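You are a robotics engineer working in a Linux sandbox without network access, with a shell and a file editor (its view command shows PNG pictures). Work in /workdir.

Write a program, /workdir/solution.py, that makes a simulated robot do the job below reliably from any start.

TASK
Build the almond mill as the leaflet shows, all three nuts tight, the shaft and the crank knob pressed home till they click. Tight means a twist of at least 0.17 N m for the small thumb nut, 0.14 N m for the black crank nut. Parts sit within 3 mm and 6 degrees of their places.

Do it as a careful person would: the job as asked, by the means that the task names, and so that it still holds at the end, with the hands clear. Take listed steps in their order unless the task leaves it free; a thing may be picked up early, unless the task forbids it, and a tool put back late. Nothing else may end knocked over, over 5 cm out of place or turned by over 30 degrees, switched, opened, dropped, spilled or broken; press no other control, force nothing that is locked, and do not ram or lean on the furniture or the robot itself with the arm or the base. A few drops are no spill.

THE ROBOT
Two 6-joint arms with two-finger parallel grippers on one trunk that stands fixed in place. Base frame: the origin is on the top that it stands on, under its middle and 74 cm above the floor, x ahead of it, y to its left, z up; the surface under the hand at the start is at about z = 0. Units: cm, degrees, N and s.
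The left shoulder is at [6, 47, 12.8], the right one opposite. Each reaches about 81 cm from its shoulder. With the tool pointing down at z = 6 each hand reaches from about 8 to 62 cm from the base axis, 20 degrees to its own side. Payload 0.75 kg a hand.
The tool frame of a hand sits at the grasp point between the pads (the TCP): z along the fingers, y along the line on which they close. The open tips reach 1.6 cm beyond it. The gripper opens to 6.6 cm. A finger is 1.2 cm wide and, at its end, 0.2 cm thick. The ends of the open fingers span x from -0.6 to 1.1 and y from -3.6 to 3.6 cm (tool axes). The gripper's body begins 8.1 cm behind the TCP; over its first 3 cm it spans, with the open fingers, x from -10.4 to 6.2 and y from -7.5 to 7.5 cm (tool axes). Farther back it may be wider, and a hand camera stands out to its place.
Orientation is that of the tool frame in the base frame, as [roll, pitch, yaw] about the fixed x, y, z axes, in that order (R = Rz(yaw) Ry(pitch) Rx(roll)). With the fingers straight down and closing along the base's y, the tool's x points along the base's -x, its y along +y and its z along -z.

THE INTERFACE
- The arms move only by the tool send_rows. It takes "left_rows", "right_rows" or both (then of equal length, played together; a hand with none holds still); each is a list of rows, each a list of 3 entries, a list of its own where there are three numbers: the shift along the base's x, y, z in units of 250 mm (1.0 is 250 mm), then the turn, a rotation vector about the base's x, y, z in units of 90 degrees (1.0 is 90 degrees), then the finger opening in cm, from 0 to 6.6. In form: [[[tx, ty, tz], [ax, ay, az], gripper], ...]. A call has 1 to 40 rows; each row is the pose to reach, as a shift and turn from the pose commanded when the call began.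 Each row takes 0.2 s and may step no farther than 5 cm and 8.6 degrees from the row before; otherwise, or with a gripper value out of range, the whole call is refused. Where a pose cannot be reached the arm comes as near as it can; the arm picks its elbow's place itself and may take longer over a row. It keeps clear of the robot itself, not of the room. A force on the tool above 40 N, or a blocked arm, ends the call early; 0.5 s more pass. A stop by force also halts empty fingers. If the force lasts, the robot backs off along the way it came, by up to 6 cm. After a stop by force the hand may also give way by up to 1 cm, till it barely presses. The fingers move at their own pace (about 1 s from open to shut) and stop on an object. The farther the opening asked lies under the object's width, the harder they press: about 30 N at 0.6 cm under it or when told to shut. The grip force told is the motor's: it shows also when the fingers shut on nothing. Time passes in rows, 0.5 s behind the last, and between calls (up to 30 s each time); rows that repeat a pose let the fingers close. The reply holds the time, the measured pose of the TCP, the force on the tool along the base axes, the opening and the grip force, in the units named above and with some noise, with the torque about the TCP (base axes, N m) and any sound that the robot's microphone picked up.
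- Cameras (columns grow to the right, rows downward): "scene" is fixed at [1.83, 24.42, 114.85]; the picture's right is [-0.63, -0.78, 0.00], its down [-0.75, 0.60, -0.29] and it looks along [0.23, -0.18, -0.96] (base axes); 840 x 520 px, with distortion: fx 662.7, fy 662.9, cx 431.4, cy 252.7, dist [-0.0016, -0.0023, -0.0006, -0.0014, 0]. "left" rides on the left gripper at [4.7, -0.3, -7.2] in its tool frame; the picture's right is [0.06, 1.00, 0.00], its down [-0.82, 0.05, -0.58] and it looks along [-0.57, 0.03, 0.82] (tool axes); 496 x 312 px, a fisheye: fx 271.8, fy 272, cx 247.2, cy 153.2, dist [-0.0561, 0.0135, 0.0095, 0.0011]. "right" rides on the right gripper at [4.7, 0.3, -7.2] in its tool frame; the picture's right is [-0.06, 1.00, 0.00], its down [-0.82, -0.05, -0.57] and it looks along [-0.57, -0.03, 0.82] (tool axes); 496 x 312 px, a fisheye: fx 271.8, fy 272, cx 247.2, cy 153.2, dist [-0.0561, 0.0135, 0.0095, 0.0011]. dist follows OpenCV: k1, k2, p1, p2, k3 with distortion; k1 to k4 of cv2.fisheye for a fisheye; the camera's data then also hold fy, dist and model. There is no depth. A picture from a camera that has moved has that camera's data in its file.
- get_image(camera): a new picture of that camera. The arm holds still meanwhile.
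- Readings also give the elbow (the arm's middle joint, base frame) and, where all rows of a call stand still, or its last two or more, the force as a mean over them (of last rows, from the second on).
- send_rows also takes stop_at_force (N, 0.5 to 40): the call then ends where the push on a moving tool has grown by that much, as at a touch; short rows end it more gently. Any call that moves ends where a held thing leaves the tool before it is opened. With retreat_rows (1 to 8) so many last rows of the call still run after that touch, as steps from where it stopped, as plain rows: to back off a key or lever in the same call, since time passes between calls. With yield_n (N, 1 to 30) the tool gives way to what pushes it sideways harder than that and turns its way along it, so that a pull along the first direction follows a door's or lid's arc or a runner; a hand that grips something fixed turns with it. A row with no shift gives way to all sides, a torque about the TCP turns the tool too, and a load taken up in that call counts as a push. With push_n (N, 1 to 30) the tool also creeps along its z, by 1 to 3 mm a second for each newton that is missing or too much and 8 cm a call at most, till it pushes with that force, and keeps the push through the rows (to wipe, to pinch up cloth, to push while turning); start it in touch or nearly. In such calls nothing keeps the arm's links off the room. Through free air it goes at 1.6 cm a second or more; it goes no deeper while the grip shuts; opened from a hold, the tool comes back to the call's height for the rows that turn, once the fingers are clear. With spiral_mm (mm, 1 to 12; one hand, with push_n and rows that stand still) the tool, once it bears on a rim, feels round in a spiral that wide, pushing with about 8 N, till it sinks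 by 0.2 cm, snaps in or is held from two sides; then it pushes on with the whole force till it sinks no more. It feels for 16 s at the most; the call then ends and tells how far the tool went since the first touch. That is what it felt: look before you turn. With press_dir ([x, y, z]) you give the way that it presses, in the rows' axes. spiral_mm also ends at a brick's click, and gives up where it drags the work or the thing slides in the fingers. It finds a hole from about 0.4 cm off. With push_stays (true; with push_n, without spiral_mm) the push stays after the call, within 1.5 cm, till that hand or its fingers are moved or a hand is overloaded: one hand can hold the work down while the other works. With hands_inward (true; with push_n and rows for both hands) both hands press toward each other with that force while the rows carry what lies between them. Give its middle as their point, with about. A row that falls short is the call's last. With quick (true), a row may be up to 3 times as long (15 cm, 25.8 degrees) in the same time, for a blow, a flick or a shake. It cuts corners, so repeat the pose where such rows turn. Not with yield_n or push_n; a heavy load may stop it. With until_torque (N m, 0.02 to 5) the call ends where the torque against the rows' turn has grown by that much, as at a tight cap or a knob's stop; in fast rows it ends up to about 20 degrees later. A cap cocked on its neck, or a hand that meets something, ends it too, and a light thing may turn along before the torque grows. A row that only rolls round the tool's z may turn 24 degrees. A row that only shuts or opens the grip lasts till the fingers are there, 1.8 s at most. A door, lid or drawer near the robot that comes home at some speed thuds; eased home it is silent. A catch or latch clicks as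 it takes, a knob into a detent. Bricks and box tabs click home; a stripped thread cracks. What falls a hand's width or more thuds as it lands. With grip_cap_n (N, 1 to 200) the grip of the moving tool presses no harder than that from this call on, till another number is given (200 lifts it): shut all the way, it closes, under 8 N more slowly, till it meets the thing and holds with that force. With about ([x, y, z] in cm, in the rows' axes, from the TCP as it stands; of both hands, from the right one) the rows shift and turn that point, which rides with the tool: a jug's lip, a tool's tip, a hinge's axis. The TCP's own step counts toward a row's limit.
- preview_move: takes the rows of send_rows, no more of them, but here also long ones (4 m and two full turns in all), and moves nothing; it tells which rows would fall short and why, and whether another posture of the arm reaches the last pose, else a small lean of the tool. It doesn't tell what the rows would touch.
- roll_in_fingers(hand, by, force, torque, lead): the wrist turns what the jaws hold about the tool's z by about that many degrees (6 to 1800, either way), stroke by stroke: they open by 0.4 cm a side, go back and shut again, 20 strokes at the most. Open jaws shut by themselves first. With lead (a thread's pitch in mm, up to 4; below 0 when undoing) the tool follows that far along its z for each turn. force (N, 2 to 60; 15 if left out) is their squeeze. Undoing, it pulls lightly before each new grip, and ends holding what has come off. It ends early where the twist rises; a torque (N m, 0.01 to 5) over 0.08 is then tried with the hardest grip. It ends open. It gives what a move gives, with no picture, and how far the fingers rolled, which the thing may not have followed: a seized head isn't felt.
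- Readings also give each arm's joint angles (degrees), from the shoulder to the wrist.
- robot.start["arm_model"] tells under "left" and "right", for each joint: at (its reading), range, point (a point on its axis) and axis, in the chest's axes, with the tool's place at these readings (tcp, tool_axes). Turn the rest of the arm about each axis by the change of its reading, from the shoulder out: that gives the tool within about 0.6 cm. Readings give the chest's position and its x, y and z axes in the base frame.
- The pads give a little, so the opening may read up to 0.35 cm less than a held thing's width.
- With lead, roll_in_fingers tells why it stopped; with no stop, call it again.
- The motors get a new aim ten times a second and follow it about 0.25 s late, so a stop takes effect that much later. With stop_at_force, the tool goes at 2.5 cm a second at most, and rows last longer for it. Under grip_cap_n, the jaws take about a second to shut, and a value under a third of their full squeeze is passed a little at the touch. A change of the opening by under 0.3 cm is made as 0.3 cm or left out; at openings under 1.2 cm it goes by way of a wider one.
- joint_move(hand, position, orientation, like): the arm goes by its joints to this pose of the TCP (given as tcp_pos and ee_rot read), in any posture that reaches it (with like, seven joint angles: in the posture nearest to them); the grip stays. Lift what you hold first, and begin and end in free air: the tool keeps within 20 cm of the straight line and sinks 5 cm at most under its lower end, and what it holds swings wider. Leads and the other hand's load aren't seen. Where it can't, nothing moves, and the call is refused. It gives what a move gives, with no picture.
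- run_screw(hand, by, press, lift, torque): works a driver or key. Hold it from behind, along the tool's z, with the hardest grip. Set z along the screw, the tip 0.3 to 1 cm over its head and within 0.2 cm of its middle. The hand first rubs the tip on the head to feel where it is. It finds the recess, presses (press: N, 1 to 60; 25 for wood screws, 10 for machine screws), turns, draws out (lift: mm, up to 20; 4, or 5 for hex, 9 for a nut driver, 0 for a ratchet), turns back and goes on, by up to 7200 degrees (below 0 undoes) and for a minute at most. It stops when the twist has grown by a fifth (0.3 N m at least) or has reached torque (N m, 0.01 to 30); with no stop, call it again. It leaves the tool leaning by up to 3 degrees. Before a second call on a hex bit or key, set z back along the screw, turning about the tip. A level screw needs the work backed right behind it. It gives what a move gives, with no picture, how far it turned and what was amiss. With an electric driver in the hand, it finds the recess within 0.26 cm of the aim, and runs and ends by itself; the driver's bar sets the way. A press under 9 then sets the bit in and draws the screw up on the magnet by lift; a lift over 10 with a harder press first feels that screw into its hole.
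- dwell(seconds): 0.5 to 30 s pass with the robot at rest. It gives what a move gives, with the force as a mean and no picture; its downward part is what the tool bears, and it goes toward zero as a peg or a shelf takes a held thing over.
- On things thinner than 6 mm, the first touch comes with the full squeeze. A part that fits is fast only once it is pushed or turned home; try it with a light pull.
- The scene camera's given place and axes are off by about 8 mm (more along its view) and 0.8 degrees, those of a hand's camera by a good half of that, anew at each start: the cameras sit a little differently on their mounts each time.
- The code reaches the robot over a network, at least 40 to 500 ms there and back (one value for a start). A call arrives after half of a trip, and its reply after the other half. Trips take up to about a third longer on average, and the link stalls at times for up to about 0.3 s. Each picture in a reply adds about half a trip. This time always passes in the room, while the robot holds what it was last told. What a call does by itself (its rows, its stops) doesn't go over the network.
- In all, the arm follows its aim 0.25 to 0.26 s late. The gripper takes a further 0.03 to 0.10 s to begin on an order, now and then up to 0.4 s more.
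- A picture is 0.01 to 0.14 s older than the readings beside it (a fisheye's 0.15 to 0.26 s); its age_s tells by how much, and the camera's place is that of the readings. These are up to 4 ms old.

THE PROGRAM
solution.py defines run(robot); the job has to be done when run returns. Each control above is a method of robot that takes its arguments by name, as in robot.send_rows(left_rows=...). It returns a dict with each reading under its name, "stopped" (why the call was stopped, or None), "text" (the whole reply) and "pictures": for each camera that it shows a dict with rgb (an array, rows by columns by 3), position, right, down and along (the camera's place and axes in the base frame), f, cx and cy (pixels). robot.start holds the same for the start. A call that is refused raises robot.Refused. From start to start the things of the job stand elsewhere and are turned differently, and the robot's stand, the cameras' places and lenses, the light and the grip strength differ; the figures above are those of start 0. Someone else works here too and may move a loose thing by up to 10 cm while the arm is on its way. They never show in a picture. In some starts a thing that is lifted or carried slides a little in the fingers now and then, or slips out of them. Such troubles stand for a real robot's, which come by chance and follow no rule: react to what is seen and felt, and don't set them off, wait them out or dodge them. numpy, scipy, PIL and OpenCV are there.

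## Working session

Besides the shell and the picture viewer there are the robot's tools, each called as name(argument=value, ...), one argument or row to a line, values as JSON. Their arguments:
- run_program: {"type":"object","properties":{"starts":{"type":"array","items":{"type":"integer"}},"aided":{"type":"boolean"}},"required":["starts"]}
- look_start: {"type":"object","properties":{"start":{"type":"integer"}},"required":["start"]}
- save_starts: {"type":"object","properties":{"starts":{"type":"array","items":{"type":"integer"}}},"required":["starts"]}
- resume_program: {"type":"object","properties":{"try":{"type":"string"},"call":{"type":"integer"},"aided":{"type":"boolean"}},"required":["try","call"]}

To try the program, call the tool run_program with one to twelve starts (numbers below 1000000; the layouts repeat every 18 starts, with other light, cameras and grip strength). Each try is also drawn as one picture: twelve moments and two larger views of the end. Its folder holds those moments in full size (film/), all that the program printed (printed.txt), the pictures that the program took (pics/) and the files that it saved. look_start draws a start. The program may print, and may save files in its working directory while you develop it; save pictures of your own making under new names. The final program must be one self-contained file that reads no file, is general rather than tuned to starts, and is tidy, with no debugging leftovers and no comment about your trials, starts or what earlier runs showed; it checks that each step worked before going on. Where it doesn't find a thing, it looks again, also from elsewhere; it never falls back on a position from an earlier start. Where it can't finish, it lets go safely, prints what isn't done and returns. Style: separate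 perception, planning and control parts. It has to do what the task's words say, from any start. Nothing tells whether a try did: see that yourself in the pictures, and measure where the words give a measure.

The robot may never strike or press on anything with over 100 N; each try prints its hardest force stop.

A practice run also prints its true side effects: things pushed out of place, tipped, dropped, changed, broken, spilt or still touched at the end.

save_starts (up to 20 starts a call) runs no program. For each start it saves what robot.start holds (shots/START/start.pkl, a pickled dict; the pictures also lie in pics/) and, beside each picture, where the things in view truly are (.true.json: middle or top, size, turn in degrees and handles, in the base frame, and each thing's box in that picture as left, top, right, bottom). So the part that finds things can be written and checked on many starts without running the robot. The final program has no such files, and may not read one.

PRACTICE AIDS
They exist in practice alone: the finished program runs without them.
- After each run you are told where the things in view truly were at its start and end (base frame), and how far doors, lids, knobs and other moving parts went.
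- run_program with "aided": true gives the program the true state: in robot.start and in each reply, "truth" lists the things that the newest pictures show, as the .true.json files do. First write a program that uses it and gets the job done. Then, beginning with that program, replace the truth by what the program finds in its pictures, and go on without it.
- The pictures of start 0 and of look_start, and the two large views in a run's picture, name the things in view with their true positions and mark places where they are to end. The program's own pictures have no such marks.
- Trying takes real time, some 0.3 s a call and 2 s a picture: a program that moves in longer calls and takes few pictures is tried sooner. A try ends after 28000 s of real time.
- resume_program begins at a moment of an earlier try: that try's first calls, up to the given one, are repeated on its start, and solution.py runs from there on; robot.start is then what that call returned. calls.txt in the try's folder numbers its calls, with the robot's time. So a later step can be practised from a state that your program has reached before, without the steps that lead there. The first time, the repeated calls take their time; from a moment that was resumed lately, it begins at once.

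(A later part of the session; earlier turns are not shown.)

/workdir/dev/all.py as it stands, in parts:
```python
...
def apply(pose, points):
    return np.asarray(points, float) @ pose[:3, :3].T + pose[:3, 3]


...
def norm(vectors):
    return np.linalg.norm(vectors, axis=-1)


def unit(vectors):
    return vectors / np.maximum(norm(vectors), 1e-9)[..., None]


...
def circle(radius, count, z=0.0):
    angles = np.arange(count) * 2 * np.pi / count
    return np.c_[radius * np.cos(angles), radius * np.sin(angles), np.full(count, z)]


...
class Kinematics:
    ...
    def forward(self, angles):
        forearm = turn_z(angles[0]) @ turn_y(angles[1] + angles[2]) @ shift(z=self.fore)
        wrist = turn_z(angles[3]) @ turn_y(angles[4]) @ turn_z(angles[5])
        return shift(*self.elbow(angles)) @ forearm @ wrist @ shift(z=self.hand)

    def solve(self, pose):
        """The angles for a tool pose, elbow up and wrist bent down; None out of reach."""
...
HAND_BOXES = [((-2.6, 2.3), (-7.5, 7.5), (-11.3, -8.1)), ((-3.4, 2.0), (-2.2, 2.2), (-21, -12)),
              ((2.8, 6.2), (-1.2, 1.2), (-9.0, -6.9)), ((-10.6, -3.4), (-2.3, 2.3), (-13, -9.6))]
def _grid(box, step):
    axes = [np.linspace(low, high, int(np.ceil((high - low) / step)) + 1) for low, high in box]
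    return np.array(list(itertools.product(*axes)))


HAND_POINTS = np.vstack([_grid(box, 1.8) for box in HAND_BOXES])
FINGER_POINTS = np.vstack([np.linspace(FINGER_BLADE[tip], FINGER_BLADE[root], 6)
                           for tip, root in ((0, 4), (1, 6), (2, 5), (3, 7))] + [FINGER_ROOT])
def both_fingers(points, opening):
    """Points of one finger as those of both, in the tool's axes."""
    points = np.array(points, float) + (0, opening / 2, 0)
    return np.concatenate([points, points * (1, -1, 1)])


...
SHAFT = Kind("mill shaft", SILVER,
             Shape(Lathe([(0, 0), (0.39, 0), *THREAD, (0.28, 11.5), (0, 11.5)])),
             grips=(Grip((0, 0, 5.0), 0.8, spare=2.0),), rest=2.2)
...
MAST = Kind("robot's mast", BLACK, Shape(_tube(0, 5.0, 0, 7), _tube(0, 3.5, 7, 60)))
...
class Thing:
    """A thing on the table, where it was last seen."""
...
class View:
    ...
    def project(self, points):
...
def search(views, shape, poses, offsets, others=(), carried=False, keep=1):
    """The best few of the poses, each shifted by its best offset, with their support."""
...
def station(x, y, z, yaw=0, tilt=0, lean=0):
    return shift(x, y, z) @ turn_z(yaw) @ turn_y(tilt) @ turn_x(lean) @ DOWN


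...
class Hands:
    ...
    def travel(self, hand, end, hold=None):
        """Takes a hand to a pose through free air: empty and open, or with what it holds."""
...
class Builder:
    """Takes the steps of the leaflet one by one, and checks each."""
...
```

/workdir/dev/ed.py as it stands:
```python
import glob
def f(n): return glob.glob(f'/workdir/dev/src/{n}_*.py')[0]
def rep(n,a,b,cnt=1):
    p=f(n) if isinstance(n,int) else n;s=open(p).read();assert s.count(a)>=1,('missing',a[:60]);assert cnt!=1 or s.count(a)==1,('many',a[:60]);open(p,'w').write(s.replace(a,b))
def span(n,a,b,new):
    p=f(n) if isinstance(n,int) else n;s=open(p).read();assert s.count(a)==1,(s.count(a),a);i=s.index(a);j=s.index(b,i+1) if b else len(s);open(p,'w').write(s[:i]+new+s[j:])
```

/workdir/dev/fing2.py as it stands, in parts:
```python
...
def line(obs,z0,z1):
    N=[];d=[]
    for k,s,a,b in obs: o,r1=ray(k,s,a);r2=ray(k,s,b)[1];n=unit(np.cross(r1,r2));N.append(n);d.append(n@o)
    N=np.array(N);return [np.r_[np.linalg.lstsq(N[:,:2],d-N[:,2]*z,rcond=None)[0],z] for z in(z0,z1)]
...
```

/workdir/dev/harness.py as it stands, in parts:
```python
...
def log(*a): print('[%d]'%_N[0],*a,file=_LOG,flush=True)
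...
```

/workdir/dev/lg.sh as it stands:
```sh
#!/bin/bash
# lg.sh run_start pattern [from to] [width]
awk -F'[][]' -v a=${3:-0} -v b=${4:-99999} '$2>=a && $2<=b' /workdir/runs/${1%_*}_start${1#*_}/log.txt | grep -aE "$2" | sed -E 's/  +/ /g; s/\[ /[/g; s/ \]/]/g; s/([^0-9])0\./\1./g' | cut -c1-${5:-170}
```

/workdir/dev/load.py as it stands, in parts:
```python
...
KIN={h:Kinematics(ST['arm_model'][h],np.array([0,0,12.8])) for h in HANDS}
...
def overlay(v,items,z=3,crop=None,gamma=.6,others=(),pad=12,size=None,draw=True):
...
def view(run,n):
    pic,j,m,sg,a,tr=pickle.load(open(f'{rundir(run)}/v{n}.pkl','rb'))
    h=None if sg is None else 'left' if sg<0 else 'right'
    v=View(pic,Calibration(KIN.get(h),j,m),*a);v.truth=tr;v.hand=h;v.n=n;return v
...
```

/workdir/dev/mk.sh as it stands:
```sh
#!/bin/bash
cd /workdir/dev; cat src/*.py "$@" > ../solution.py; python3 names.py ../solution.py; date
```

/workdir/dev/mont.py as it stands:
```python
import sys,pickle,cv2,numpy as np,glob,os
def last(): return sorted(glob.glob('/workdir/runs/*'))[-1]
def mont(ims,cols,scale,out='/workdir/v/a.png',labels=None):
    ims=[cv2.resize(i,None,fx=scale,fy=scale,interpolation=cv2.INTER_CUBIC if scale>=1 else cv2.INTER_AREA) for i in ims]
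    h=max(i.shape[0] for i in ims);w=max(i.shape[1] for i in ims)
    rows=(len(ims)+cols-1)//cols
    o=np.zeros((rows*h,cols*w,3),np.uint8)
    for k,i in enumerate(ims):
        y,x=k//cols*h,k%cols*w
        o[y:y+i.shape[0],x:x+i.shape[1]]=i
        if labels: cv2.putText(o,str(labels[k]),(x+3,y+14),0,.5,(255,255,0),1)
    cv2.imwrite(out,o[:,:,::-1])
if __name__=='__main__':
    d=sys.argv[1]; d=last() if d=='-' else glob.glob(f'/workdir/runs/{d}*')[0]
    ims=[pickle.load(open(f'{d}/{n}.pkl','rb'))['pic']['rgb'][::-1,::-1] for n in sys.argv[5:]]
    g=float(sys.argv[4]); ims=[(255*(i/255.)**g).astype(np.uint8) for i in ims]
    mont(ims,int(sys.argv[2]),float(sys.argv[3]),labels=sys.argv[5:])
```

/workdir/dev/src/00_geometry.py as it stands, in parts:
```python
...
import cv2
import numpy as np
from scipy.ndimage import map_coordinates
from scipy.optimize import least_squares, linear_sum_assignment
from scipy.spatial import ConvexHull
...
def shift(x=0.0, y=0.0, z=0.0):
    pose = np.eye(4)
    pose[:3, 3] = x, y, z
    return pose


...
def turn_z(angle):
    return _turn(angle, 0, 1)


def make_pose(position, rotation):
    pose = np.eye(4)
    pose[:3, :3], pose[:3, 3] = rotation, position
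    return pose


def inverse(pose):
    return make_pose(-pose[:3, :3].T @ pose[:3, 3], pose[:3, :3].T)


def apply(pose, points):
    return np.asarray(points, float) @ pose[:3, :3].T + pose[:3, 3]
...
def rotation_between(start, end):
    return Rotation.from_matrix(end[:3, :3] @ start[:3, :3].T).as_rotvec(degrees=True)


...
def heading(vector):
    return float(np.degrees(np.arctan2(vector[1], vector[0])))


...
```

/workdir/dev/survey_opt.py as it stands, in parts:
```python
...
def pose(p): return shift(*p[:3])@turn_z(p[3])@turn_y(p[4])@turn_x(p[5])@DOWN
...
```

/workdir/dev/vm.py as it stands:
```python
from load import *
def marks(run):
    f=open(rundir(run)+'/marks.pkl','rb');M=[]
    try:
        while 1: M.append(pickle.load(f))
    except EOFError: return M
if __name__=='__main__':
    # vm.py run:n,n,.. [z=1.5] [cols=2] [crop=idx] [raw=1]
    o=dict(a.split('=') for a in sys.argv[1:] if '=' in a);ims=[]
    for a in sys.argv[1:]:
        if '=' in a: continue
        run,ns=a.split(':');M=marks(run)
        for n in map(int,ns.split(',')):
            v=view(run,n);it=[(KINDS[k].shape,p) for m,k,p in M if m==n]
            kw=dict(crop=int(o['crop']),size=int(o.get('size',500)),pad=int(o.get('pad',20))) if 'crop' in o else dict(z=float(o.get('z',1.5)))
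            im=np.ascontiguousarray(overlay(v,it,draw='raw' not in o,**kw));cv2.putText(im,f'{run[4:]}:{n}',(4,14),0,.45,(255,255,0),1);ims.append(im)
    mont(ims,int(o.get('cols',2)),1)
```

```bash
cd /workdir/dev; cat > t.py <<'E'
from vm import *
ims=[]
for run,n in (('028_start20',576),('028_start20',676),('028_start20',593)):
    v=view(run,n);p=[p for m,k,p in marks(run) if m==n][0]
    c=v.project(apply(p,(0,0,.5))).astype(int)
    im=overlay(v,[(SHAFT.shape,p)],z=6)[::-1,::-1]
    ims.append(im[6*(c[1]-35):6*(c[1]+35),6*(c[0]-35):6*(c[0]+35)][::-1,::-1])
mont(ims,3,1)
E
python3 t.py; for s in 19 21 22 24; do ./lg.sh 028_$s 'HELD mill shaft' ; done;  ./lg.sh 028_22 '^\[[0-9]+\] +[A-Za-z=]' 88 110 170 | head -40
```

```text
[631] HELD mill shaft w .67 sup [.74 .75 .74] took 0 same [-. -. -.] slid -.07 swung -.9 [28.29 13.17 17.15] yaw -28.9 tilt .8 None
[659] HELD mill shaft w .69 sup [.71 .81 .75] took 1 same [. -. .] slid -.26 swung -2.9 [29.19 6.17 17.29] yaw -43.5 tilt 1.1 ([29.3, 6.0, 17.1], -74.0, 1)
[680] HELD mill shaft w .69 sup [.69 .76 .82] took 1 same [-. .01 -.] slid .20 swung 2.7 [29.24 6.08 16.67] yaw -42.9 tilt .6 ([29.3, 5.9, 16.6], -73.0, 2)
[703] HELD mill shaft w .69 sup [.71 .8 .73] took 1 same [. . .] slid -.16 swung -1.7 [27.75 5.73 17.18] yaw -43.0 tilt .5 ([27.8, 5.6, 16.8], -73.0, 1)
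[813] HELD mill shaft w .67 sup [.63 .66 .7] took 0 same [-. .02 -.] slid .07 swung 2.8 [32.9 9.57 16.69] yaw -74.5 tilt .7 None
[88] TRACK mill base sup .82 1071 [-.03 -. .03] [-.17 .19 .06] [27.76 5.74 4.72] yaw -88.0 tilt .2 ([27.8, 5.7, 4.5], -88.0, 0)
[90] SEEN side panel 1 sup .71 179 [-.02 .01 -.] [39.55 21.56 2.88] yaw -89.7 tilt .0 ([39.6, 21.5, 2.9], -90.0, 0)
[93] go .90 lag -.16 bear -1.0 miss [-.11 -.14 -.15] err [. . . .]
[94] go .45 lag -.01 bear -.6 miss [-.03 -.12 .15] err [-.07 -.08 -.09 -.1]
[95] go .00 lag .07 bear .2 miss [.05 .09 .1] err [-.08 -.13 -.03 -.1]
[96] SEEN side panel 2 sup .68 340 [-. .01 -.01] [39.55 21.57 2.88] yaw -89.8 tilt .1 ([39.6, 21.5, 2.9], -90.0, 0)
[99] GRIPPED side panel w .69 sup .58 163 moved [. .1 .] d [.03 .01 -.02]
[100] go 3.50 lag -.03 bear -7.4 miss [-.14 -.12 .12] err [. . . .]
[102] HELD side panel w .69 sup [.85 .83 .85] took 0 same [. -.02 .] slid .09 swung .3 [27.7 .44 11.2] yaw 1.5 tilt .2 ([27.7, .3, 11.1], 1.0, 0)
[103] go 6.25 lag -.25 bear -.8 miss [-.07 .02 -.04] err [. . . .]
[104] go 5.80 lag .05 bear .2 miss [. .01 -.05] err [-.04 .01 -.02 -.15]
[105] go 5.35 lag .04 bear -.0 miss [-.01 .07 -.07] err [-.04 .01 -.02 -.15]
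[106] go 4.70 lag .18 bear -1.1 miss [-.01 .1 .13] err [-.05 .04 -.05 -.13]
[107] go 4.40 lag .14 bear -.2 miss [-. .06 .12] err [-.05 .04 -.05 -.13]
[107] TAP True h -.46 [-. .06 .12] bear -.2
[108] HELD side panel w .69 sup [.72 .76 .85] took 2 same [-. . .] slid .08 swung -1.6 [27.95 .5 8.77] yaw 2.1 tilt 2.0 ([27.9, .4, 8.7], 2.0, 1)
[109] STUCK [-. .06 .12 4.54] ([27.9, .4, 8.7], 2.0, 1)
[110] go 6.50 lag -.12 bear -5.0 miss [.12 -.07 .14] err [-.05 .04 -.05 -.13]Traceback (most recent call last):
  File "/workdir/dev/t.py", line 8, in <module>
    mont(ims,3,1)
    ~~~~^^^^^^^^^
  File "/workdir/dev/mont.py", line 4, in mont
    ims=[cv2.resize(i,None,fx=scale,fy=scale,interpolation=cv2.INTER_CUBIC if scale>=1 else cv2.INTER_AREA) for i in ims]
         ~~~~~~~~~~^^^^^^^^^^^^^^^^^^^^^^^^^^^^^^^^^^^^^^^^^^^^^^^^^^^^^^^^^^^^^^^^^^^^^^^^^^^^^^^^^^^^^^^^
cv2.error: OpenCV(4.12.0) /io/opencv/modules/imgproc/src/resize.cpp:4208: error: (-215:Assertion failed) !ssize.empty() in function 'resize'
```

View /workdir/v/a.png

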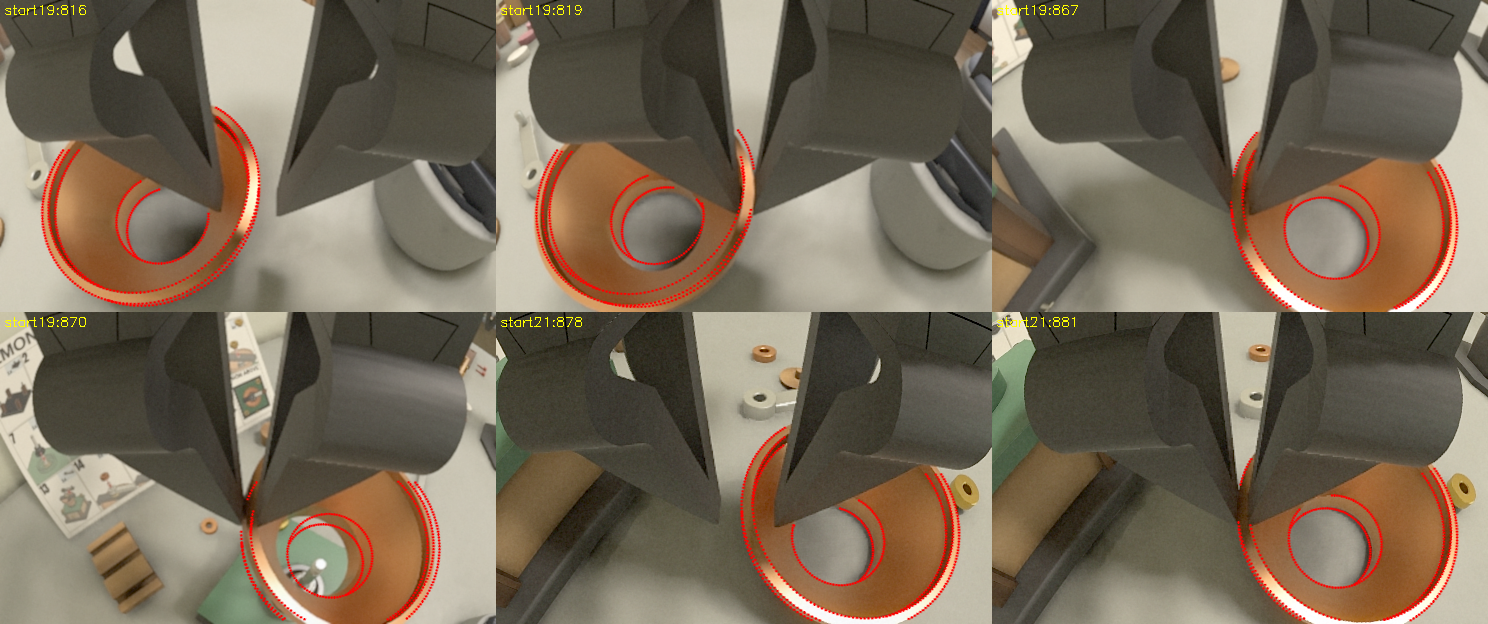

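```bash
cd /workdir/dev; cat > st.py <<'E'
import glob,re,sys
for d in sorted(glob.glob(f'/workdir/runs/{sys.argv[1]}_*'),key=lambda d:int(d.split('start')[1].split('_')[0])):
    o='';cur='';t=t0=0
    for l in open(d+'/log.txt',errors='ignore'):
        m=re.search(r' t ([0-9.]+) ',l)
        if m: t=float(m[1])
        w=l.split()
        if len(w)<2: continue
        k=w[1]
        if k=='CHECKPOINT' or k=='END':
            o+=f'{cur}{t-t0:.0f} ';t0=t
            cur=('pa pa pa dr de n1 n2 sh co ri wo ho br bu cr sp bn kn'.split()[int(w[2])]+':') if k!='END' else 'END'
        cur+={'JIG':'j','STUCK':'S','SETBACK':'!','FOUND':'F','GIVEUP':'GIVEUP','PRESS':'P','REGRIP':'r','ADJUST':'A','CAUGHT':'c','RIGHT':'R'}.get(k,'')
        if k=='TAP' and w[2]=='False': cur+='x'
    print(d.split('start')[1],o+cur,f'T={t:.0f}')
E
python3 st.py 028;  ./lg.sh 028_25 . 484 512 170 | tail -32
```

```text
18 127 pa:58 pa:73 pa:58 dr:72 de:60 n1:!237 n2:F!!!!!GIVEUP T=799
19 120 pa:61 pa:55 pa:55 dr:60 de:58 n1:!!F257 n2:F235 sh:54 co:61 ri:51 wo:98 ho:!F!FSS236 br:104 bu:53 cr:!F!F!F!!GIVEUP T=1750
20 122 pa:x59 pa:53 pa:56 dr:54 de:59 n1:198 n2:189 sh:jjjjSjjjjSjjjjS!x263 co:!!!!!GIVEUP T=1092
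21 168 pa:j83 pa:S86 pa:62 dr:74 de:62 n1:x234 n2:294 sh:jjjjS121 co:x82 ri:64 wo:j120 ho:S136 br:168 bu:108 cr:!GIVEUP T=2155
22 130 pa:64 pa:SSjjjjS!xS249 pa:63 dr:65 de:62 n1:228 n2:244 sh:61 co:76 ri:60 wo:x70 ho:xxj120 br:jSj172 bu:!!!!!GIVEUP T=1820
23 121 pa:57 pa:xx68 pa:56 dr:54 de:!F119 n1:!!!!!GIVEUP T=519
24 176 pa:64 pa:S93 pa:68 dr:121 de:!F101 n1:xxxx340 n2:xxx381 sh:66 co:73 ri:60 wo:71 ho:114 br:115 bu:jjjjS176 cr:!F!F!GIVEUP T=2435
25 159 pa:xxxxx87 pa:65 pa:59 dr:141 de:56 n1:210 n2:!F!GIVEUP T=1146
[494] SEEN small thumb nut 2 sup .75 221 [.04 -.02 -.08] [20.24 42.53 .67] yaw -15.0 tilt .0 ([20.0, 42.2, .8], 145.0, 0)
[494] RIVAL brass bush .51
[495] . send l 2 {'grip_cap_n': 200} t 800.8 [19.62, 41.82, 2.68] F [1.3, .9, 4.5] Tz -.12 w 2.34 30.0
[496] . send l 1 t 801.7 [19.62, 41.82, 2.68] F [2.9, -.7, 9.1] Tz -.03 w 2.34 30.4
[497] GRIPPED small thumb nut w 2.34 sup .76 96 moved [. .07 .] d [-.13 -.02 .76]
[498] . send l 5 t 803.7 [19.66, 41.56, 8.69] F [.1, .8, -5.1] Tz .04 w 2.34 29.6
[498] go 3.50 lag 2.52 bear -13.0 miss [.15 .07 -.21] err [. . . .]
[499] . send l 18 t 808.1 [32.66, 16.77, 16.67] F [1.1, -.6, 2.4] Tz -.07 w 2.34 30.6
[500] HELD small thumb nut w 2.34 sup [.67 .75 .68] took 1 same [. . .01] slid .05 swung 1.3 [33.34 16.87 14.61] yaw -43.6 tilt 1.0 ([33.2, 16.6, 14.7], 117.0, 1)
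[501] . send l 6 t 810.6 [32.78, 16.87, 15.35] F [1.2, -.3, 2.8] Tz -.08 w 2.34 29.4
[501] go 2.50 lag 2.33 bear -.1 miss [.18 .13 -.58] err [. . . .]
[502] . send l 3 t 812.0 [32.59, 16.92, 13.51] F [.9, .4, 2.3] Tz -.08 w 2.34 30.2
[502] go 2.05 lag .94 bear -.5 miss [-. .02 -.29] err [.11 .08 -.34 1.37]
[503] . send l 3 t 813.3 [32.59, 16.91, 12.72] F [.5, -.5, 2.5] Tz -.11 w 2.34 29.9
[503] go 1.60 lag .61 bear -.2 miss [. .02 -.35] err [.11 .09 -.45 1.72]
[504] . send l 3 t 814.6 [32.6, 16.9, 11.77] F [1.9, .1, 3.2] Tz -.11 w 2.34 30.0
[504] go .80 lag .46 bear .6 miss [.01 .01 -.23] err [.11 .09 -.54 1.88]
[505] . send l 3 t 815.9 [32.55, 16.93, 11.53] F [.7, .4, 1.8] Tz -.08 w 2.34 29.1
[505] go .60 lag .43 bear -.8 miss [-.05 .01 -.11] err [.11 .09 -.54 1.88]
[506] . send l 3 t 817.2 [32.5, 16.92, 11.24] F [.8, .4, 2.0] Tz -.07 w 2.34 30.3
[506] go .30 lag .44 bear -.6 miss [-.08 -.03 -.17] err [.11 .09 -.54 1.88]
[506] TAP True h -.51 [-.08 -.03 -.17] bear -.6
[507] . send l 3 t 818.5 [32.55, 16.98, 10.94] F [1.4, .1, 3.6] Tz -.09 w 2.34 29.2
[507] go .00 lag .44 bear 1.0 miss [-.05 .07 -.07] err [.11 .09 -.54 1.88]
[508] . send l 3 t 819.9 [32.55, 16.98, 10.93] F [2.0, -.6, 9.1] Tz -.08 w 2.34 30.3
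[508] go -.20 lag .63 bear 6.5 miss [-.04 .07 -.08] err [.11 .09 -.54 1.88]
[508] BOTTOM [-.08 .06 -.17 .43]
[509] . send l 1 t 821.5 [32.32, 16.98, 12.49] F [-.2, 1.4, -.4] Tz .07 w .0 17.5 stopped in row 1 (left hand): the held thing left the tool; the commanded pose is now th
[509] SETBACK the left arm was stopped: stopped in row 1 (left hand): the held thing left the tool; the commanded pose is now the measured one
[510] . send l 2 t 822.9 [32.31, 17.01, 12.5] F [-.8, 1.8, -.5] Tz -.04 w 1.2 .0
[511] . send l 7 t 825.0 [32.33, 16.97, 16.25] F [-.8, .1, -4.9] Tz .07 w 1.2 .1
[512] . join l 0 {'position': [32.2962242645418, 16.780692506029066, 17.410014508043055], 'orientation': [-179.68281149647183, .8689291267425963, 135.67401051075421], 'li
```

```bash
cd /workdir/dev; python3 - <<'E'
from ed import *
rep('/workdir/dev/src/00_geometry.py','''def inverse(pose):
    return make_pose(-pose[:3, :3].T @ pose[:3, 3], pose[:3, :3].T)


''','')
rep('/workdir/dev/src/00_geometry.py',"import numpy as np\n","import numpy as np\nfrom numpy.linalg import inv as inverse\n")
E
cat > x10.py <<'E'

def run(robot):
    b=Builder(robot);H=b.hands;b.things[:]=[Thing(MAST,shift())]
    hand='left' if _START%2==0 else 'right'
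    sg=1 if hand=='left' else -1
    arm=H.travel(hand,station(30,sg*25,20,-45*sg));k=arm.kinematics;rng=np.random.default_rng(_START);out=[]
    o=k.forward(arm.order)
    for i in range(450):
        z=rng.uniform(1.5,22);tilt=rng.choice([0,0,7,15,25,35])*rng.choice([-1,1]);tw=rng.uniform(-160,160)
        if _START<4:
            az=sg*rng.uniform(-110,15);c=k.shoulder;rs=np.arange(32,5,-1.)
        else:
            az=sg*rng.uniform(-40,100);c=np.zeros(3);rs=np.arange(28,3,-1.)
        P=[]
        for r in rs:
            p=c+r*turn_z(az)[:3,0];w=heading(p-k.shoulder)
            P.append(station(p[0],p[1],z,w+tw,tilt))
        if k.solve(P[0]) is None: continue
        way=[k.forward(q) for q in np.linspace(arm.order,k.solve(P[0]),6)[1:-1]]+P
        rows=[[((p[:3,3]-o[:3,3])/25).tolist(),(rotation_between(o,p)/90).tolist(),6.6] for p in way]
        try: r=robot.preview_move(**{hand+'_rows':rows})
        except robot.Refused as e: log('ref',e);continue
        out.append((hand,az,z,tilt,tw,rs,way,r['text']))
        if i<12: log(r['text'],list(r))
    _pk.dump(out,open('prev.pkl','wb'))
E
./mk.sh harness.py x10.py
```

```text
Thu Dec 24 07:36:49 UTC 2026
```

run_program(
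  starts=[0,1,4,5],
  aided=true,
)

```text
start 0: the program ran to its end; ended at 107 s after 453 calls; force stops 0; side effects: none; picture: runs/029_start0/film.png
truly, at the start (base frame, cm): mill base middle [35.1, 9.7, 4.5], turned -81.0 degrees; side panel middle [40.6, 26.5, 2.9], turned -90.0 degrees; side panel middle [44.6, 26.5, 2.9], turned -90.0 degrees; side panel middle [48.6, 26.5, 2.9], turned -90.0 degrees; meal drawer middle [14.6, 11.1, 2.4], turned -176.0 degrees; green deck plate middle [44.7, 48.4, 1.1], turned -112.0 degrees; cone burr middle [42.8, -15.3, 1.1], turned -162.0 degrees; ring burr middle [15.8, -8.7, 1.1], turned -176.0 degrees; feed worm middle [24.7, -25.8, 1.1], turned -54.0 degrees; copper hopper middle [53.8, -20.3, 2.4], turned 97.0 degrees; black bridge middle [39.4, -25.7, 0.7], turned 146.0 degrees; brass bush middle [49.2, 7.3, 0.8], turned 128.0 degrees; mill crank middle [13.9, -1.2, 1.1], turned 178.0 degrees; copper spacer middle [18.5, -27.5, 0.4], turned 46.0 degrees; small thumb nut middle [12.6, 36.4, 0.8], turned -168.0 degrees; small thumb nut middle [22.8, 31.7, 0.8], turned -32.0 degrees
truly, at the end (base frame, cm): mill base middle [35.1, 9.7, 4.5], turned -81.0 degrees; side panel middle [40.6, 26.5, 2.9], turned -90.0 degrees; side panel middle [44.6, 26.5, 2.9], turned -90.0 degrees; side panel middle [48.6, 26.5, 2.9], turned -90.0 degrees; meal drawer middle [14.6, 11.1, 2.4], turned -176.0 degrees; green deck plate middle [44.7, 48.4, 1.1], turned -112.0 degrees; cone burr middle [42.8, -15.3, 1.1], turned -162.0 degrees; ring burr middle [15.8, -8.7, 1.1], turned -176.0 degrees; feed worm middle [24.7, -25.8, 1.1], turned -54.0 degrees; copper hopper middle [53.8, -20.3,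 2.4], turned 97.0 degrees; black bridge middle [39.4, -25.7, 0.7], turned 146.0 degrees; brass bush middle [49.2, 7.3, 0.8], turned 128.0 degrees; mill crank middle [13.9, -1.2, 1.1], turned 178.0 degrees; copper spacer middle [18.5, -27.5, 0.4], turned 46.0 degrees; small thumb nut middle [12.6, 36.4, 0.8], turned -168.0 degrees; small thumb nut middle [22.8, 31.7, 0.8], turned -32.0 degrees

start 1: the program ran to its end; ended at 41 s after 453 calls; force stops 0; side effects: none; picture: runs/029_start1/film.png
truly, at the start (base frame, cm): mill base middle [27.8, 12.8, 4.5], turned -75.0 degrees; side panel middle [40.6, 26.5, 2.9], turned -90.0 degrees; side panel middle [44.6, 26.5, 2.9], turned -90.0 degrees; side panel middle [48.6, 26.5, 2.9], turned -90.0 degrees; meal drawer middle [24.4, 35.3, 2.4], turned 2.0 degrees; green deck plate middle [45.1, 49.9, 1.1], turned -162.0 degrees; cone burr middle [11.3, 8.7, 1.1], turned -105.0 degrees; ring burr middle [20.5, -3.9, 1.1], turned -61.0 degrees; feed worm middle [31.2, -16.0, 1.1], turned -91.0 degrees; copper hopper middle [54.1, -21.6, 2.4], turned 99.0 degrees; black bridge middle [39.8, -8.1, 0.7], turned 112.0 degrees; brass bush middle [47.4, 11.1, 0.8], turned 48.0 degrees; mill crank middle [24.0, -15.9, 1.1], turned -75.0 degrees; copper spacer middle [42.0, 13.3, 0.4], turned -62.0 degrees; small thumb nut middle [33.6, 27.7, 0.8], turned 126.0 degrees; small thumb nut middle [7.9, 15.0, 0.8], turned 90.0 degrees
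truly, at the end (base frame, cm): mill base middle [27.8, 12.8, 4.5], turned -75.0 degrees; side panel middle [40.6, 26.5, 2.9], turned -90.0 degrees; side panel middle [44.6, 26.5, 2.9], turned -90.0 degrees; side panel middle [48.6, 26.5, 2.9], turned -90.0 degrees; meal drawer middle [24.4, 35.3, 2.4], turned 2.0 degrees; green deck plate middle [45.1, 49.9, 1.1], turned -162.0 degrees; cone burr middle [11.3, 8.7, 1.1], turned -105.0 degrees; ring burr middle [20.5, -3.9, 1.1], turned -61.0 degrees; feed worm middle [31.2, -16.0, 1.1], turned -91.0 degrees; copper hopper middle [54.1, -21.6, 2.4], turned 99.0 degrees; black bridge middle [39.8, -8.1, 0.7], turned 112.0 degrees; brass bush middle [47.4, 11.1, 0.8], turned 48.0 degrees; mill crank middle [24.0, -15.9, 1.1], turned -75.0 degrees; copper spacer middle [42.0, 13.3, 0.4], turned -62.0 degrees; small thumb nut middle [33.6, 27.7, 0.8], turned 126.0 degrees; small thumb nut middle [7.9, 15.0, 0.8], turned 90.0 degrees

start 4: the program ran to its end; ended at 36 s after 363 calls; force stops 0; side effects: none; picture: runs/029_start4/film.png
truly, at the start (base frame, cm): mill base middle [27.8, 5.7, 4.5], turned -88.0 degrees; side panel middle [35.6, 21.5, 2.9], turned -90.0 degrees; side panel middle [39.6, 21.5, 2.9], turned -90.0 degrees; side panel middle [43.6, 21.5, 2.9], turned -90.0 degrees; meal drawer middle [19.3, 23.1, 2.4], turned 87.0 degrees; green deck plate middle [40.7, 36.4, 1.1], turned 6.0 degrees; cone burr middle [40.4, 7.4, 1.1], turned -62.0 degrees; ring burr middle [30.3, 23.0, 1.1], turned 172.0 degrees; feed worm middle [15.6, -5.2, 1.1], turned -17.0 degrees; copper hopper middle [39.4, -19.5, 2.4], turned 31.0 degrees; black bridge middle [15.6, -27.2, 0.7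], turned -58.0 degrees; brass bush middle [29.4, -6.4, 0.8], turned -63.0 degrees; mill crank middle [3.8, -10.6, 1.1], turned -1.0 degrees; copper spacer middle [18.8, -17.4, 0.4], turned -8.0 degrees; small thumb nut middle [3.5, 14.8, 0.8], turned -130.0 degrees; small thumb nut middle [27.2, 42.0, 0.8], turned -25.0 degrees
truly, at the end (base frame, cm): mill base middle [27.8, 5.7, 4.5], turned -88.0 degrees; side panel middle [35.6, 21.5, 2.9], turned -90.0 degrees; side panel middle [39.6, 21.5, 2.9], turned -90.0 degrees; side panel middle [43.6, 21.5, 2.9], turned -90.0 degrees; meal drawer middle [19.3, 23.1, 2.4], turned 87.0 degrees; green deck plate middle [40.7, 36.4, 1.1], turned 6.0 degrees; cone burr middle [40.4, 7.4, 1.1], turned -62.0 degrees; ring burr middle [30.3, 23.0, 1.1], turned 172.0 degrees; feed worm middle [15.6, -5.2, 1.1], turned -17.0 degrees; copper hopper middle [39.4, -19.5, 2.4], turned 31.0 degrees; black bridge middle [15.6, -27.2, 0.7], turned -58.0 degrees; brass bush middle [29.4, -6.4, 0.8], turned -63.0 degrees; mill crank middle [3.8, -10.6, 1.1], turned -1.0 degrees; copper spacer middle [18.8, -17.4, 0.4], turned -8.0 degrees; small thumb nut middle [3.5, 14.8, 0.8], turned -130.0 degrees; small thumb nut middle [27.2, 42.0, 0.8], turned -25.0 degrees

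start 5: the program ran to its end; ended at 74 s after 363 calls; force stops 0; side effects: none; picture: runs/029_start5/film.png
truly, at the start (base frame, cm): mill base middle [33.3, 9.8, 4.5], turned -95.0 degrees; side panel middle [40.6, 26.5, 2.9], turned -90.0 degrees; side panel middle [44.6, 26.5, 2.9], turned -90.0 degrees; side panel middle [48.6, 26.5, 2.9], turned -90.0 degrees; meal drawer middle [24.5, 25.9, 2.4], turned -92.0 degrees; green deck plate middle [47.7, 48.2, 1.1], turned 177.0 degrees; cone burr middle [46.2, 10.2, 1.1], turned -61.0 degrees; ring burr middle [22.6, -5.1, 1.1], turned 13.0 degrees; feed worm middle [13.8, 8.4, 1.1], turned -108.0 degrees; copper hopper middle [46.8, -18.4, 2.4], turned 1.0 degrees; black bridge middle [9.5, -9.3, 0.7], turned 163.0 degrees; brass bush middle [45.2, 1.4, 0.8], turned 155.0 degrees; mill crank middle [13.0, 1.5, 1.1], turned 30.0 degrees; copper spacer middle [20.7, -21.2, 0.4], turned -160.0 degrees; small thumb nut middle [9.3, 28.7, 0.8], turned -67.0 degrees; small thumb nut middle [19.4, 46.1, 0.8], turned -45.0 degrees
truly, at the end (base frame, cm): mill base middle [33.3, 9.8, 4.5], turned -95.0 degrees; side panel middle [40.6, 26.5, 2.9], turned -90.0 degrees; side panel middle [44.6, 26.5, 2.9], turned -90.0 degrees; side panel middle [48.6, 26.5, 2.9], turned -90.0 degrees; meal drawer middle [24.5, 25.9, 2.4], turned -92.0 degrees; green deck plate middle [47.7, 48.2, 1.1], turned 177.0 degrees; cone burr middle [46.2, 10.2, 1.1], turned -61.0 degrees; ring burr middle [22.6, -5.1, 1.1], turned 13.0 degrees; feed worm middle [13.8, 8.4, 1.1], turned -108.0 degrees; copper hopper middle [46.8, -18.4, 2.4], turned 1.0 degrees; black bridge middle [9.5, -9.3, 0.7], turned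 163.0 degrees; brass bush middle [45.2, 1.4, 0.8], turned 155.0 degrees; mill crank middle [13.0, 1.5, 1.1], turned 30.0 degrees; copper spacer middle [20.7, -21.2, 0.4], turned -160.0 degrees; small thumb nut middle [9.3, 28.7, 0.8], turned -67.0 degrees; small thumb nut middle [19.4, 46.1, 0.8], turned -45.0 degrees
```

```bash
cd /workdir/dev; sed -n 5,10p /workdir/runs/029_start0/log.txt | cut -c1-700; sed -n 5,8p /workdir/runs/029_start4/log.txt | cut -c1-500
```

```text
[3] every row is in reach ['stopped', 'text', 'every row is in reach', 'truth', 'pictures']
[3] left hand would fall short: row 28, 29, 30, 31 (row 28: the arm would meet the robot's body; short by 0.8 cm and 0.0 degrees; no clear posture reaches the last pose from here) ['stopped', 'text', 'left hand would fall short', 'truth', 'pictures']
[3] every row is in reach ['stopped', 'text', 'every row is in reach', 'truth', 'pictures']
[3] every row is in reach ['stopped', 'text', 'every row is in reach', 'truth', 'pictures']
[3] left hand would fall short: row 20, 21, 22, 23, 24, 25, 26, 27, 28, 29, 30, 31 (row 20: the arm would meet the robot's body; short by 1.0 cm and 0.0 degrees; no clear posture reaches the last pose from here) ['stopped', 'text', 'left hand would fall short', 'truth', 'pictures']
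[3] left hand would fall short: row 5, 6, 7, 8, 9, 10, 11, 12, 13, 14, 15, 16, 17, 18, 19, 20, 21, 22, 23, 24, 25, 26, 27, 28, 29, 30, 31 (row 5: joint 6 at its end (1 is at the shoulder); short by 0.5 cm and 22.0 degrees; another posture of the arm reaches the last pose) ['stopped', 'text', 'left hand would fall short', 'truth', 'pictures']
[3] every row is in reach ['stopped', 'text', 'every row is in reach', 'truth', 'pictures']
[3] left hand would fall short: row 27, 28, 29 (row 27: the arm would meet the robot's body; short by 0.6 cm and 1.0 degrees; no clear posture reaches the last pose from here) ['stopped', 'text', 'left hand would fall short', 'truth', 'pictures']
[3] every row is in reach ['stopped', 'text', 'every row is in reach', 'truth', 'pictures']
[3] left hand would fall short: row 22, 23, 24, 25, 26, 27, 28, 29 (row 22: the arm would meet the robot's body; short by 0.4 cm and 0.0 degrees; no clear posture reaches the last pose from here; it does with the tool turned by [2.0, 15.0, -2.0] degrees about the base axes) ['stopped', 'text', 'left hand would fall short', 'truth', 'pictures']
```

```bash
cd /workdir/dev; cat > t.py <<'E'
from load import *
import re,collections
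D=[];why=collections.Counter()
for s in (0,1,4,5):
  for hand,az,z,tilt,tw,rs,way,text in pickle.load(open(f'/workdir/runs/029_start{s}/prev.pkl','rb')):
    m=re.search(r'\(row (\d+): ([^;]*); short by ([\d.]+)',text)
    why[s,m and m[2]]+=1
    if m and 'body' in m[2] and int(m[1])>5:
        i=int(m[1])-1;p=way[i];p=shift(*unit((way[i-1]-p)[:3,3])*float(m[3]))@p
        D.append((s,hand,az,z,tilt,tw,p))
print(why)
pickle.dump(D,open('self.pkl','wb'))
for grp in ((0,1),(4,5)):
  for tilt in (-35,-25,-15,-7,0,7,15,25,35):
    d=[x for x in D if x[0] in grp and x[4]==tilt]
    if not d: continue
    c=lambda x:KIN[x[1]].shoulder[:2] if grp[0]==0 else np.zeros(2)
    r=np.array([norm(x[6][:2,3]-c(x)) for x in d]);z=np.array([x[3] for x in d])
    hp=np.array([norm(apply(x[6],HAND_POINTS)[:,:2]-c(x)).min() for x in d])
    print(grp,tilt,len(d),'r',np.percentile(r,(0,25,50,75,100)),'hand',np.percentile(hp,(0,25,50,75,100)),'zmax',z.max().round(1))
E
python3 t.py
```

```text
Counter({(1, "the arm would meet the robot's body"): 322, (0, "the arm would meet the robot's body"): 300, (5, "the arm would meet the robot's body"): 265, (4, "the arm would meet the robot's body"): 264, (0, None): 122, (1, None): 109, (5, None): 71, (4, None): 68, (4, 'joint 6 at its end (1 is at the shoulder)'): 27, (5, 'joint 6 at its end (1 is at the shoulder)'): 22, (0, 'joint 6 at its end (1 is at the shoulder)'): 21, (1, 'joint 6 at its end (1 is at the shoulder)'): 16, (0, "the arm can't take that pose from this posture"): 4, (0, 'joint 5 at its end (1 is at the shoulder)'): 2, (1, 'joint 1 at its end (1 is at the shoulder)'): 2, (0, 'joint 1 at its end (1 is at the shoulder)'): 1, (1, "the arm can't take that pose from this posture"): 1, (4, 'joint 5 at its end (1 is at the shoulder)'): 1, (5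, 'joint 5 at its end (1 is at the shoulder)'): 1, (5, 'the arm is stretched'): 1})
(0, 1) -35 64 r [ 6.6   9.42 12.65 15.61 21.9 ] hand [ 0.23  2.49  4.24  9.33 12.23] zmax 20.5
(0, 1) -25 52 r [ 6.39  9.38 13.34 15.63 19.81] hand [ 0.1   1.11  4.38  8.67 10.94] zmax 20.0
(0, 1) -15 53 r [ 6.6   9.79 13.99 16.21 18.  ] hand [ 0.09  3.    6.49  8.33 10.64] zmax 16.6
(0, 1) -7 46 r [ 6.49 10.26 14.5  16.94 18.01] hand [ 0.18  3.68  7.19  9.38 10.36] zmax 15.5
(0, 1) 0 187 r [ 6.39 10.01 14.51 16.21 18.4 ] hand [ 0.3   3.06  7.61  8.96 11.21] zmax 15.0
(0, 1) 7 54 r [ 6.39  9.23 12.9  15.88 18.  ] hand [ 0.18  2.63  7.14  8.5  11.25] zmax 15.7
(0, 1) 15 56 r [ 6.51  9.34 13.1  16.09 22.59] hand [ 0.26  2.41  6.65  9.37 11.22] zmax 16.9
(0, 1) 25 43 r [ 6.6   9.6  12.09 14.35 18.69] hand [ 0.17  1.84  4.14 10.42 12.6 ] zmax 20.2
(0, 1) 35 61 r [ 6.49  9.5  13.69 15.4  24.8 ] hand [ 0.55  3.65  7.09 11.33 13.53] zmax 20.4
(4, 5) -35 42 r [ 4.6   5.6   6.85  9.43 14.2 ] hand [0.11 0.79 2.12 2.81 5.84] zmax 21.9
(4, 5) -25 45 r [ 4.4  6.   7.4 10.1 12.7] hand [0.07 0.69 1.69 2.86 5.52] zmax 21.7
(4, 5) -15 46 r [ 4.4   6.52  8.5   9.77 11.7 ] hand [0.14 0.66 1.64 2.54 3.8 ] zmax 21.5
(4, 5) -7 47 r [ 4.4   6.    7.8   9.15 11.4 ] hand [0.05 0.81 1.57 2.23 3.6 ] zmax 21.5
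(4, 5) 0 180 r [ 4.4  6.5  8.   9.8 13.5] hand [0.13 0.76 1.65 2.53 4.93] zmax 21.9
(4, 5) 7 39 r [ 4.4   5.75  8.7  10.75 13.9 ] hand [0.04 0.64 1.32 1.99 4.46] zmax 21.8
(4, 5) 15 38 r [ 4.4   6.35  8.55 11.73 16.5 ] hand [0.09 0.55 1.19 2.61 5.  ] zmax 20.8
(4, 5) 25 49 r [ 4.6  6.6  8.1 10.1 16.9] hand [0.06 0.53 1.57 3.77 6.4 ] zmax 21.9
(4, 5) 35 38 r [ 4.5   8.2  10.55 13.25 19.5 ] hand [0.33 0.59 2.21 3.94 7.01] zmax 20.2
```

```bash
cd /workdir/dev; cat > t.py <<'E'
from load import *
D=pickle.load(open('self.pkl','rb'))
im=np.full((520,1500,3),255,np.uint8)
for x in D:
    s,hand,az,z,tilt,tw,p=x
    c=KIN[hand].shoulder[:2] if s<4 else np.zeros(2);r=norm(p[:2,3]-c)
    col=(255,0,0) if tilt>10 else (0,0,255) if tilt<-10 else (0,0,0)
    cv2.circle(im,(int(r*20)+(1000 if s>=4 else 0),500-int(z*20)),2,col,-1)
    if s<4 and abs(tilt)<10 and z<6:
        d=(p[:2,3]-c)*(1,1 if hand=='left' else -1);cv2.circle(im,(int(650+d[0]*15),int(100-d[1]*15)),2,(0,150,0) if hand=='left' else (200,0,200),-1)
for k in range(0,1500,100): cv2.line(im,(k,0),(k,520),(200,200,200))
for k in range(0,520,100): cv2.line(im,(0,k),(1500,k),(200,200,200))
mont([im],1,1)
E
python3 t.py
```

```text
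(no output)
```

View /workdir/v/a.png

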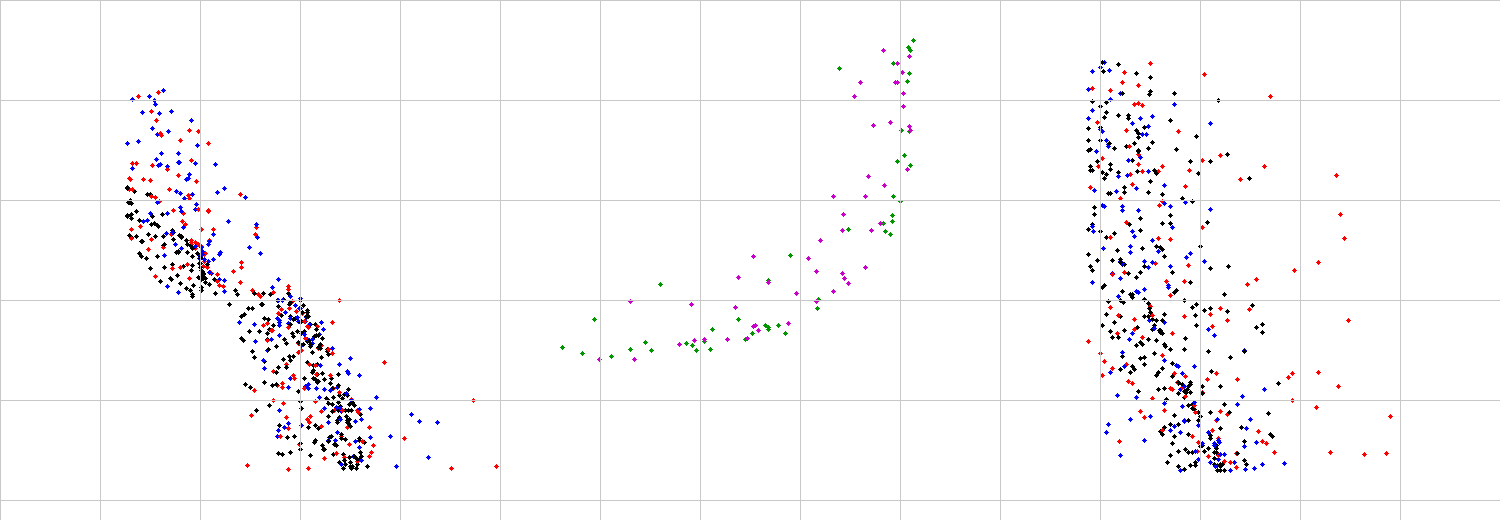

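```bash
cd /workdir/dev; cat > t.py <<'E'
from load import *
D=[x for x in pickle.load(open('self.pkl','rb')) if x[0]<4]
P=np.vstack([HAND_POINTS,both_fingers(FINGER_POINTS,6.6)])
W=np.array([apply(x[6],P)-(*KIN[x[1]].shoulder[:2],0) for x in D]);r=norm(W[...,:2]);z=W[...,2]
res=[]
for zc in np.arange(6,16,1.):
  for z0 in (0,4,8,zc):
    d=np.hypot(r,z-np.clip(z,z0,zc)).min(1);res.append((d.std(),z0,zc,np.percentile(d,(0,10,50,90,98,100))))
for x in sorted(res,key=first)[:5]: print(x)
_,z0,zc,_=min(res,key=first)
d=np.hypot(r,z-np.clip(z,z0,zc))
for i in np.argsort(-d.min(1))[:8]: print(np.array(D[i][2:6]),d[i].min().round(1),P[d[i].argmin()],KIN[D[i][1]].solve(D[i][6]))
E
python3 t.py
```

```text
(np.float64(1.5429032463003645), 0, np.float64(6.0), array([ 7.06,  7.95, 10.66, 11.77, 13.  , 14.5 ]))
(np.float64(1.5437768948401185), 4, np.float64(6.0), array([ 7.06,  7.95, 10.66, 11.77, 13.  , 14.5 ]))
(np.float64(1.546915805837808), 8, np.float64(6.0), array([ 7.06,  7.95, 10.66, 11.78, 13.  , 14.5 ]))
(np.float64(1.546915805837808), np.float64(6.0), np.float64(6.0), array([ 7.06,  7.95, 10.66, 11.78, 13.  , 14.5 ]))
(np.float64(1.6298934083227135), 0, np.float64(7.0), array([ 6.29,  7.32, 10.2 , 11.53, 12.13, 13.74]))
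[-33.6   20.5  -35.   -36.52] 14.5 [ 0.82 -3.47  1.6 ] [ 64.83 -59.62 142.43 -28.04 120.31 125.59]
[-47.06  19.03 -35.    21.88] 14.5 [0.82 3.47 1.6 ] [-150.76  -66.58  146.58   31.93  118.1  -114.78]
[ 64.03  17.88  35.   153.  ] 14.3 [-1.12  4.44 -0.72] [151.87 -64.81 148.51 -33.46 109.23 -72.81]
[ 60.81  18.46  35.   147.41] 14.2 [-0.71  3.96  0.44] [148.47 -62.02 146.86 -32.1  111.19 -67.33]
[  83.     20.4    35.   -121.93] 14.2 [-0.3  -3.47  1.6 ] [  3.72 -52.24 140.55  25.73 116.48  49.16]
[-20.42  18.51  35.   146.03] 14.0 [-0.71  3.96  0.44] [ 69.62 -61.41 146.64 -31.05 112.82 -63.66]
[106.94  19.84 -25.    28.64] 13.8 [0.82 3.47 1.6 ] [  22.41  -65.95  141.5    24.92  112.77 -105.08]
[ 52.95  20.03 -25.   -39.55] 13.6 [ 0.82 -3.47  1.6 ] [130.38 -62.46 140.56 -23.97 111.99 109.87]
```

```bash
cd /workdir/dev; cat > t.py <<'E'
from load import *
D=[x for x in pickle.load(open('self.pkl','rb')) if x[0]<4 and KIN[x[1]].solve(x[6])[1]>-35]
D=[x for x in D if norm(x[6][:2,3]-KIN[x[1]].shoulder[:2])>10.6];print(len(D))
for name,P in (('all',HAND_POINTS),('rail',np.vstack([_grid(b,1.8) for b in HAND_BOXES[:2]])),('rail+back',np.vstack([_grid(HAND_BOXES[i],1.8) for i in (0,1,3)]))):
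  W=np.array([apply(x[6],P)-(*KIN[x[1]].shoulder[:2],0) for x in D]);r=norm(W[...,:2]);z=W[...,2]
  res=[]
  for zc in np.arange(6,20,1.):
    d=np.hypot(r,z-np.clip(z,0,zc)).min(1);res.append((d.std().round(2),zc,np.percentile(d,(0,10,50,90,98,100))))
  print(name,*min(res,key=first))
  zc=min(res,key=first)[1];d=np.hypot(r,z-np.clip(z,0,zc)).min(1);tw=np.array([KIN[x[1]].solve(x[6])[5] for x in D])
  for a in range(0,180,30): m=(abs(tw)>=a)&(abs(tw)<a+30);print('  ',a,np.percentile(d[m],(0,50,100)))
E
python3 t.py
```

```text
283Traceback (most recent call last):
  File "/workdir/dev/t.py", line 4, in <module>
    for name,P in (('all',HAND_POINTS),('rail',np.vstack([_grid(b,1.8) for b in HAND_BOXES[:2]])),('rail+back',np.vstack([_grid(HAND_BOXES[i],1.8) for i in (0,1,3)]))):
                                                          ^^^^^
NameError: name '_grid' is not defined
```

```bash
cd /workdir/dev; sed -i 's/_grid(/grid(/g' src/*.py t.py; python3 t.py
```

```text
283
all 1.54 14.0 [ 5.07  7.84  9.58 11.61 13.39 13.99]
   0 [ 6.98 10.15 13.99]
   30 [ 6.91 10.06 11.49]
   60 [ 7.85  9.28 11.61]
   90 [ 6.47  8.97 10.36]
   120 [ 5.9   9.56 11.61]
   150 [ 5.07 10.74 13.99]
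rail 1.75 10.0 [ 7.89  9.52 10.69 13.79 15.79 17.4 ]
   0 [10.41 12.65 17.4 ]
   30 [ 8.13 10.7  12.11]
   60 [ 8.57 10.04 13.72]
   90 [ 7.89  9.74 10.64]
   120 [ 8.1  10.6  15.07]
   150 [11.35 13.13 16.63]
rail+back 1.83 11.0 [ 6.07  8.97 10.23 13.25 15.4  17.04]
   0 [10.26 12.44 17.04]
   30 [ 7.88 10.37 11.98]
   60 [ 8.4   9.77 11.61]
   90 [ 7.47  9.42 10.36]
   120 [ 6.08 10.07 12.07]
   150 [ 6.07 12.06 16.15]
```

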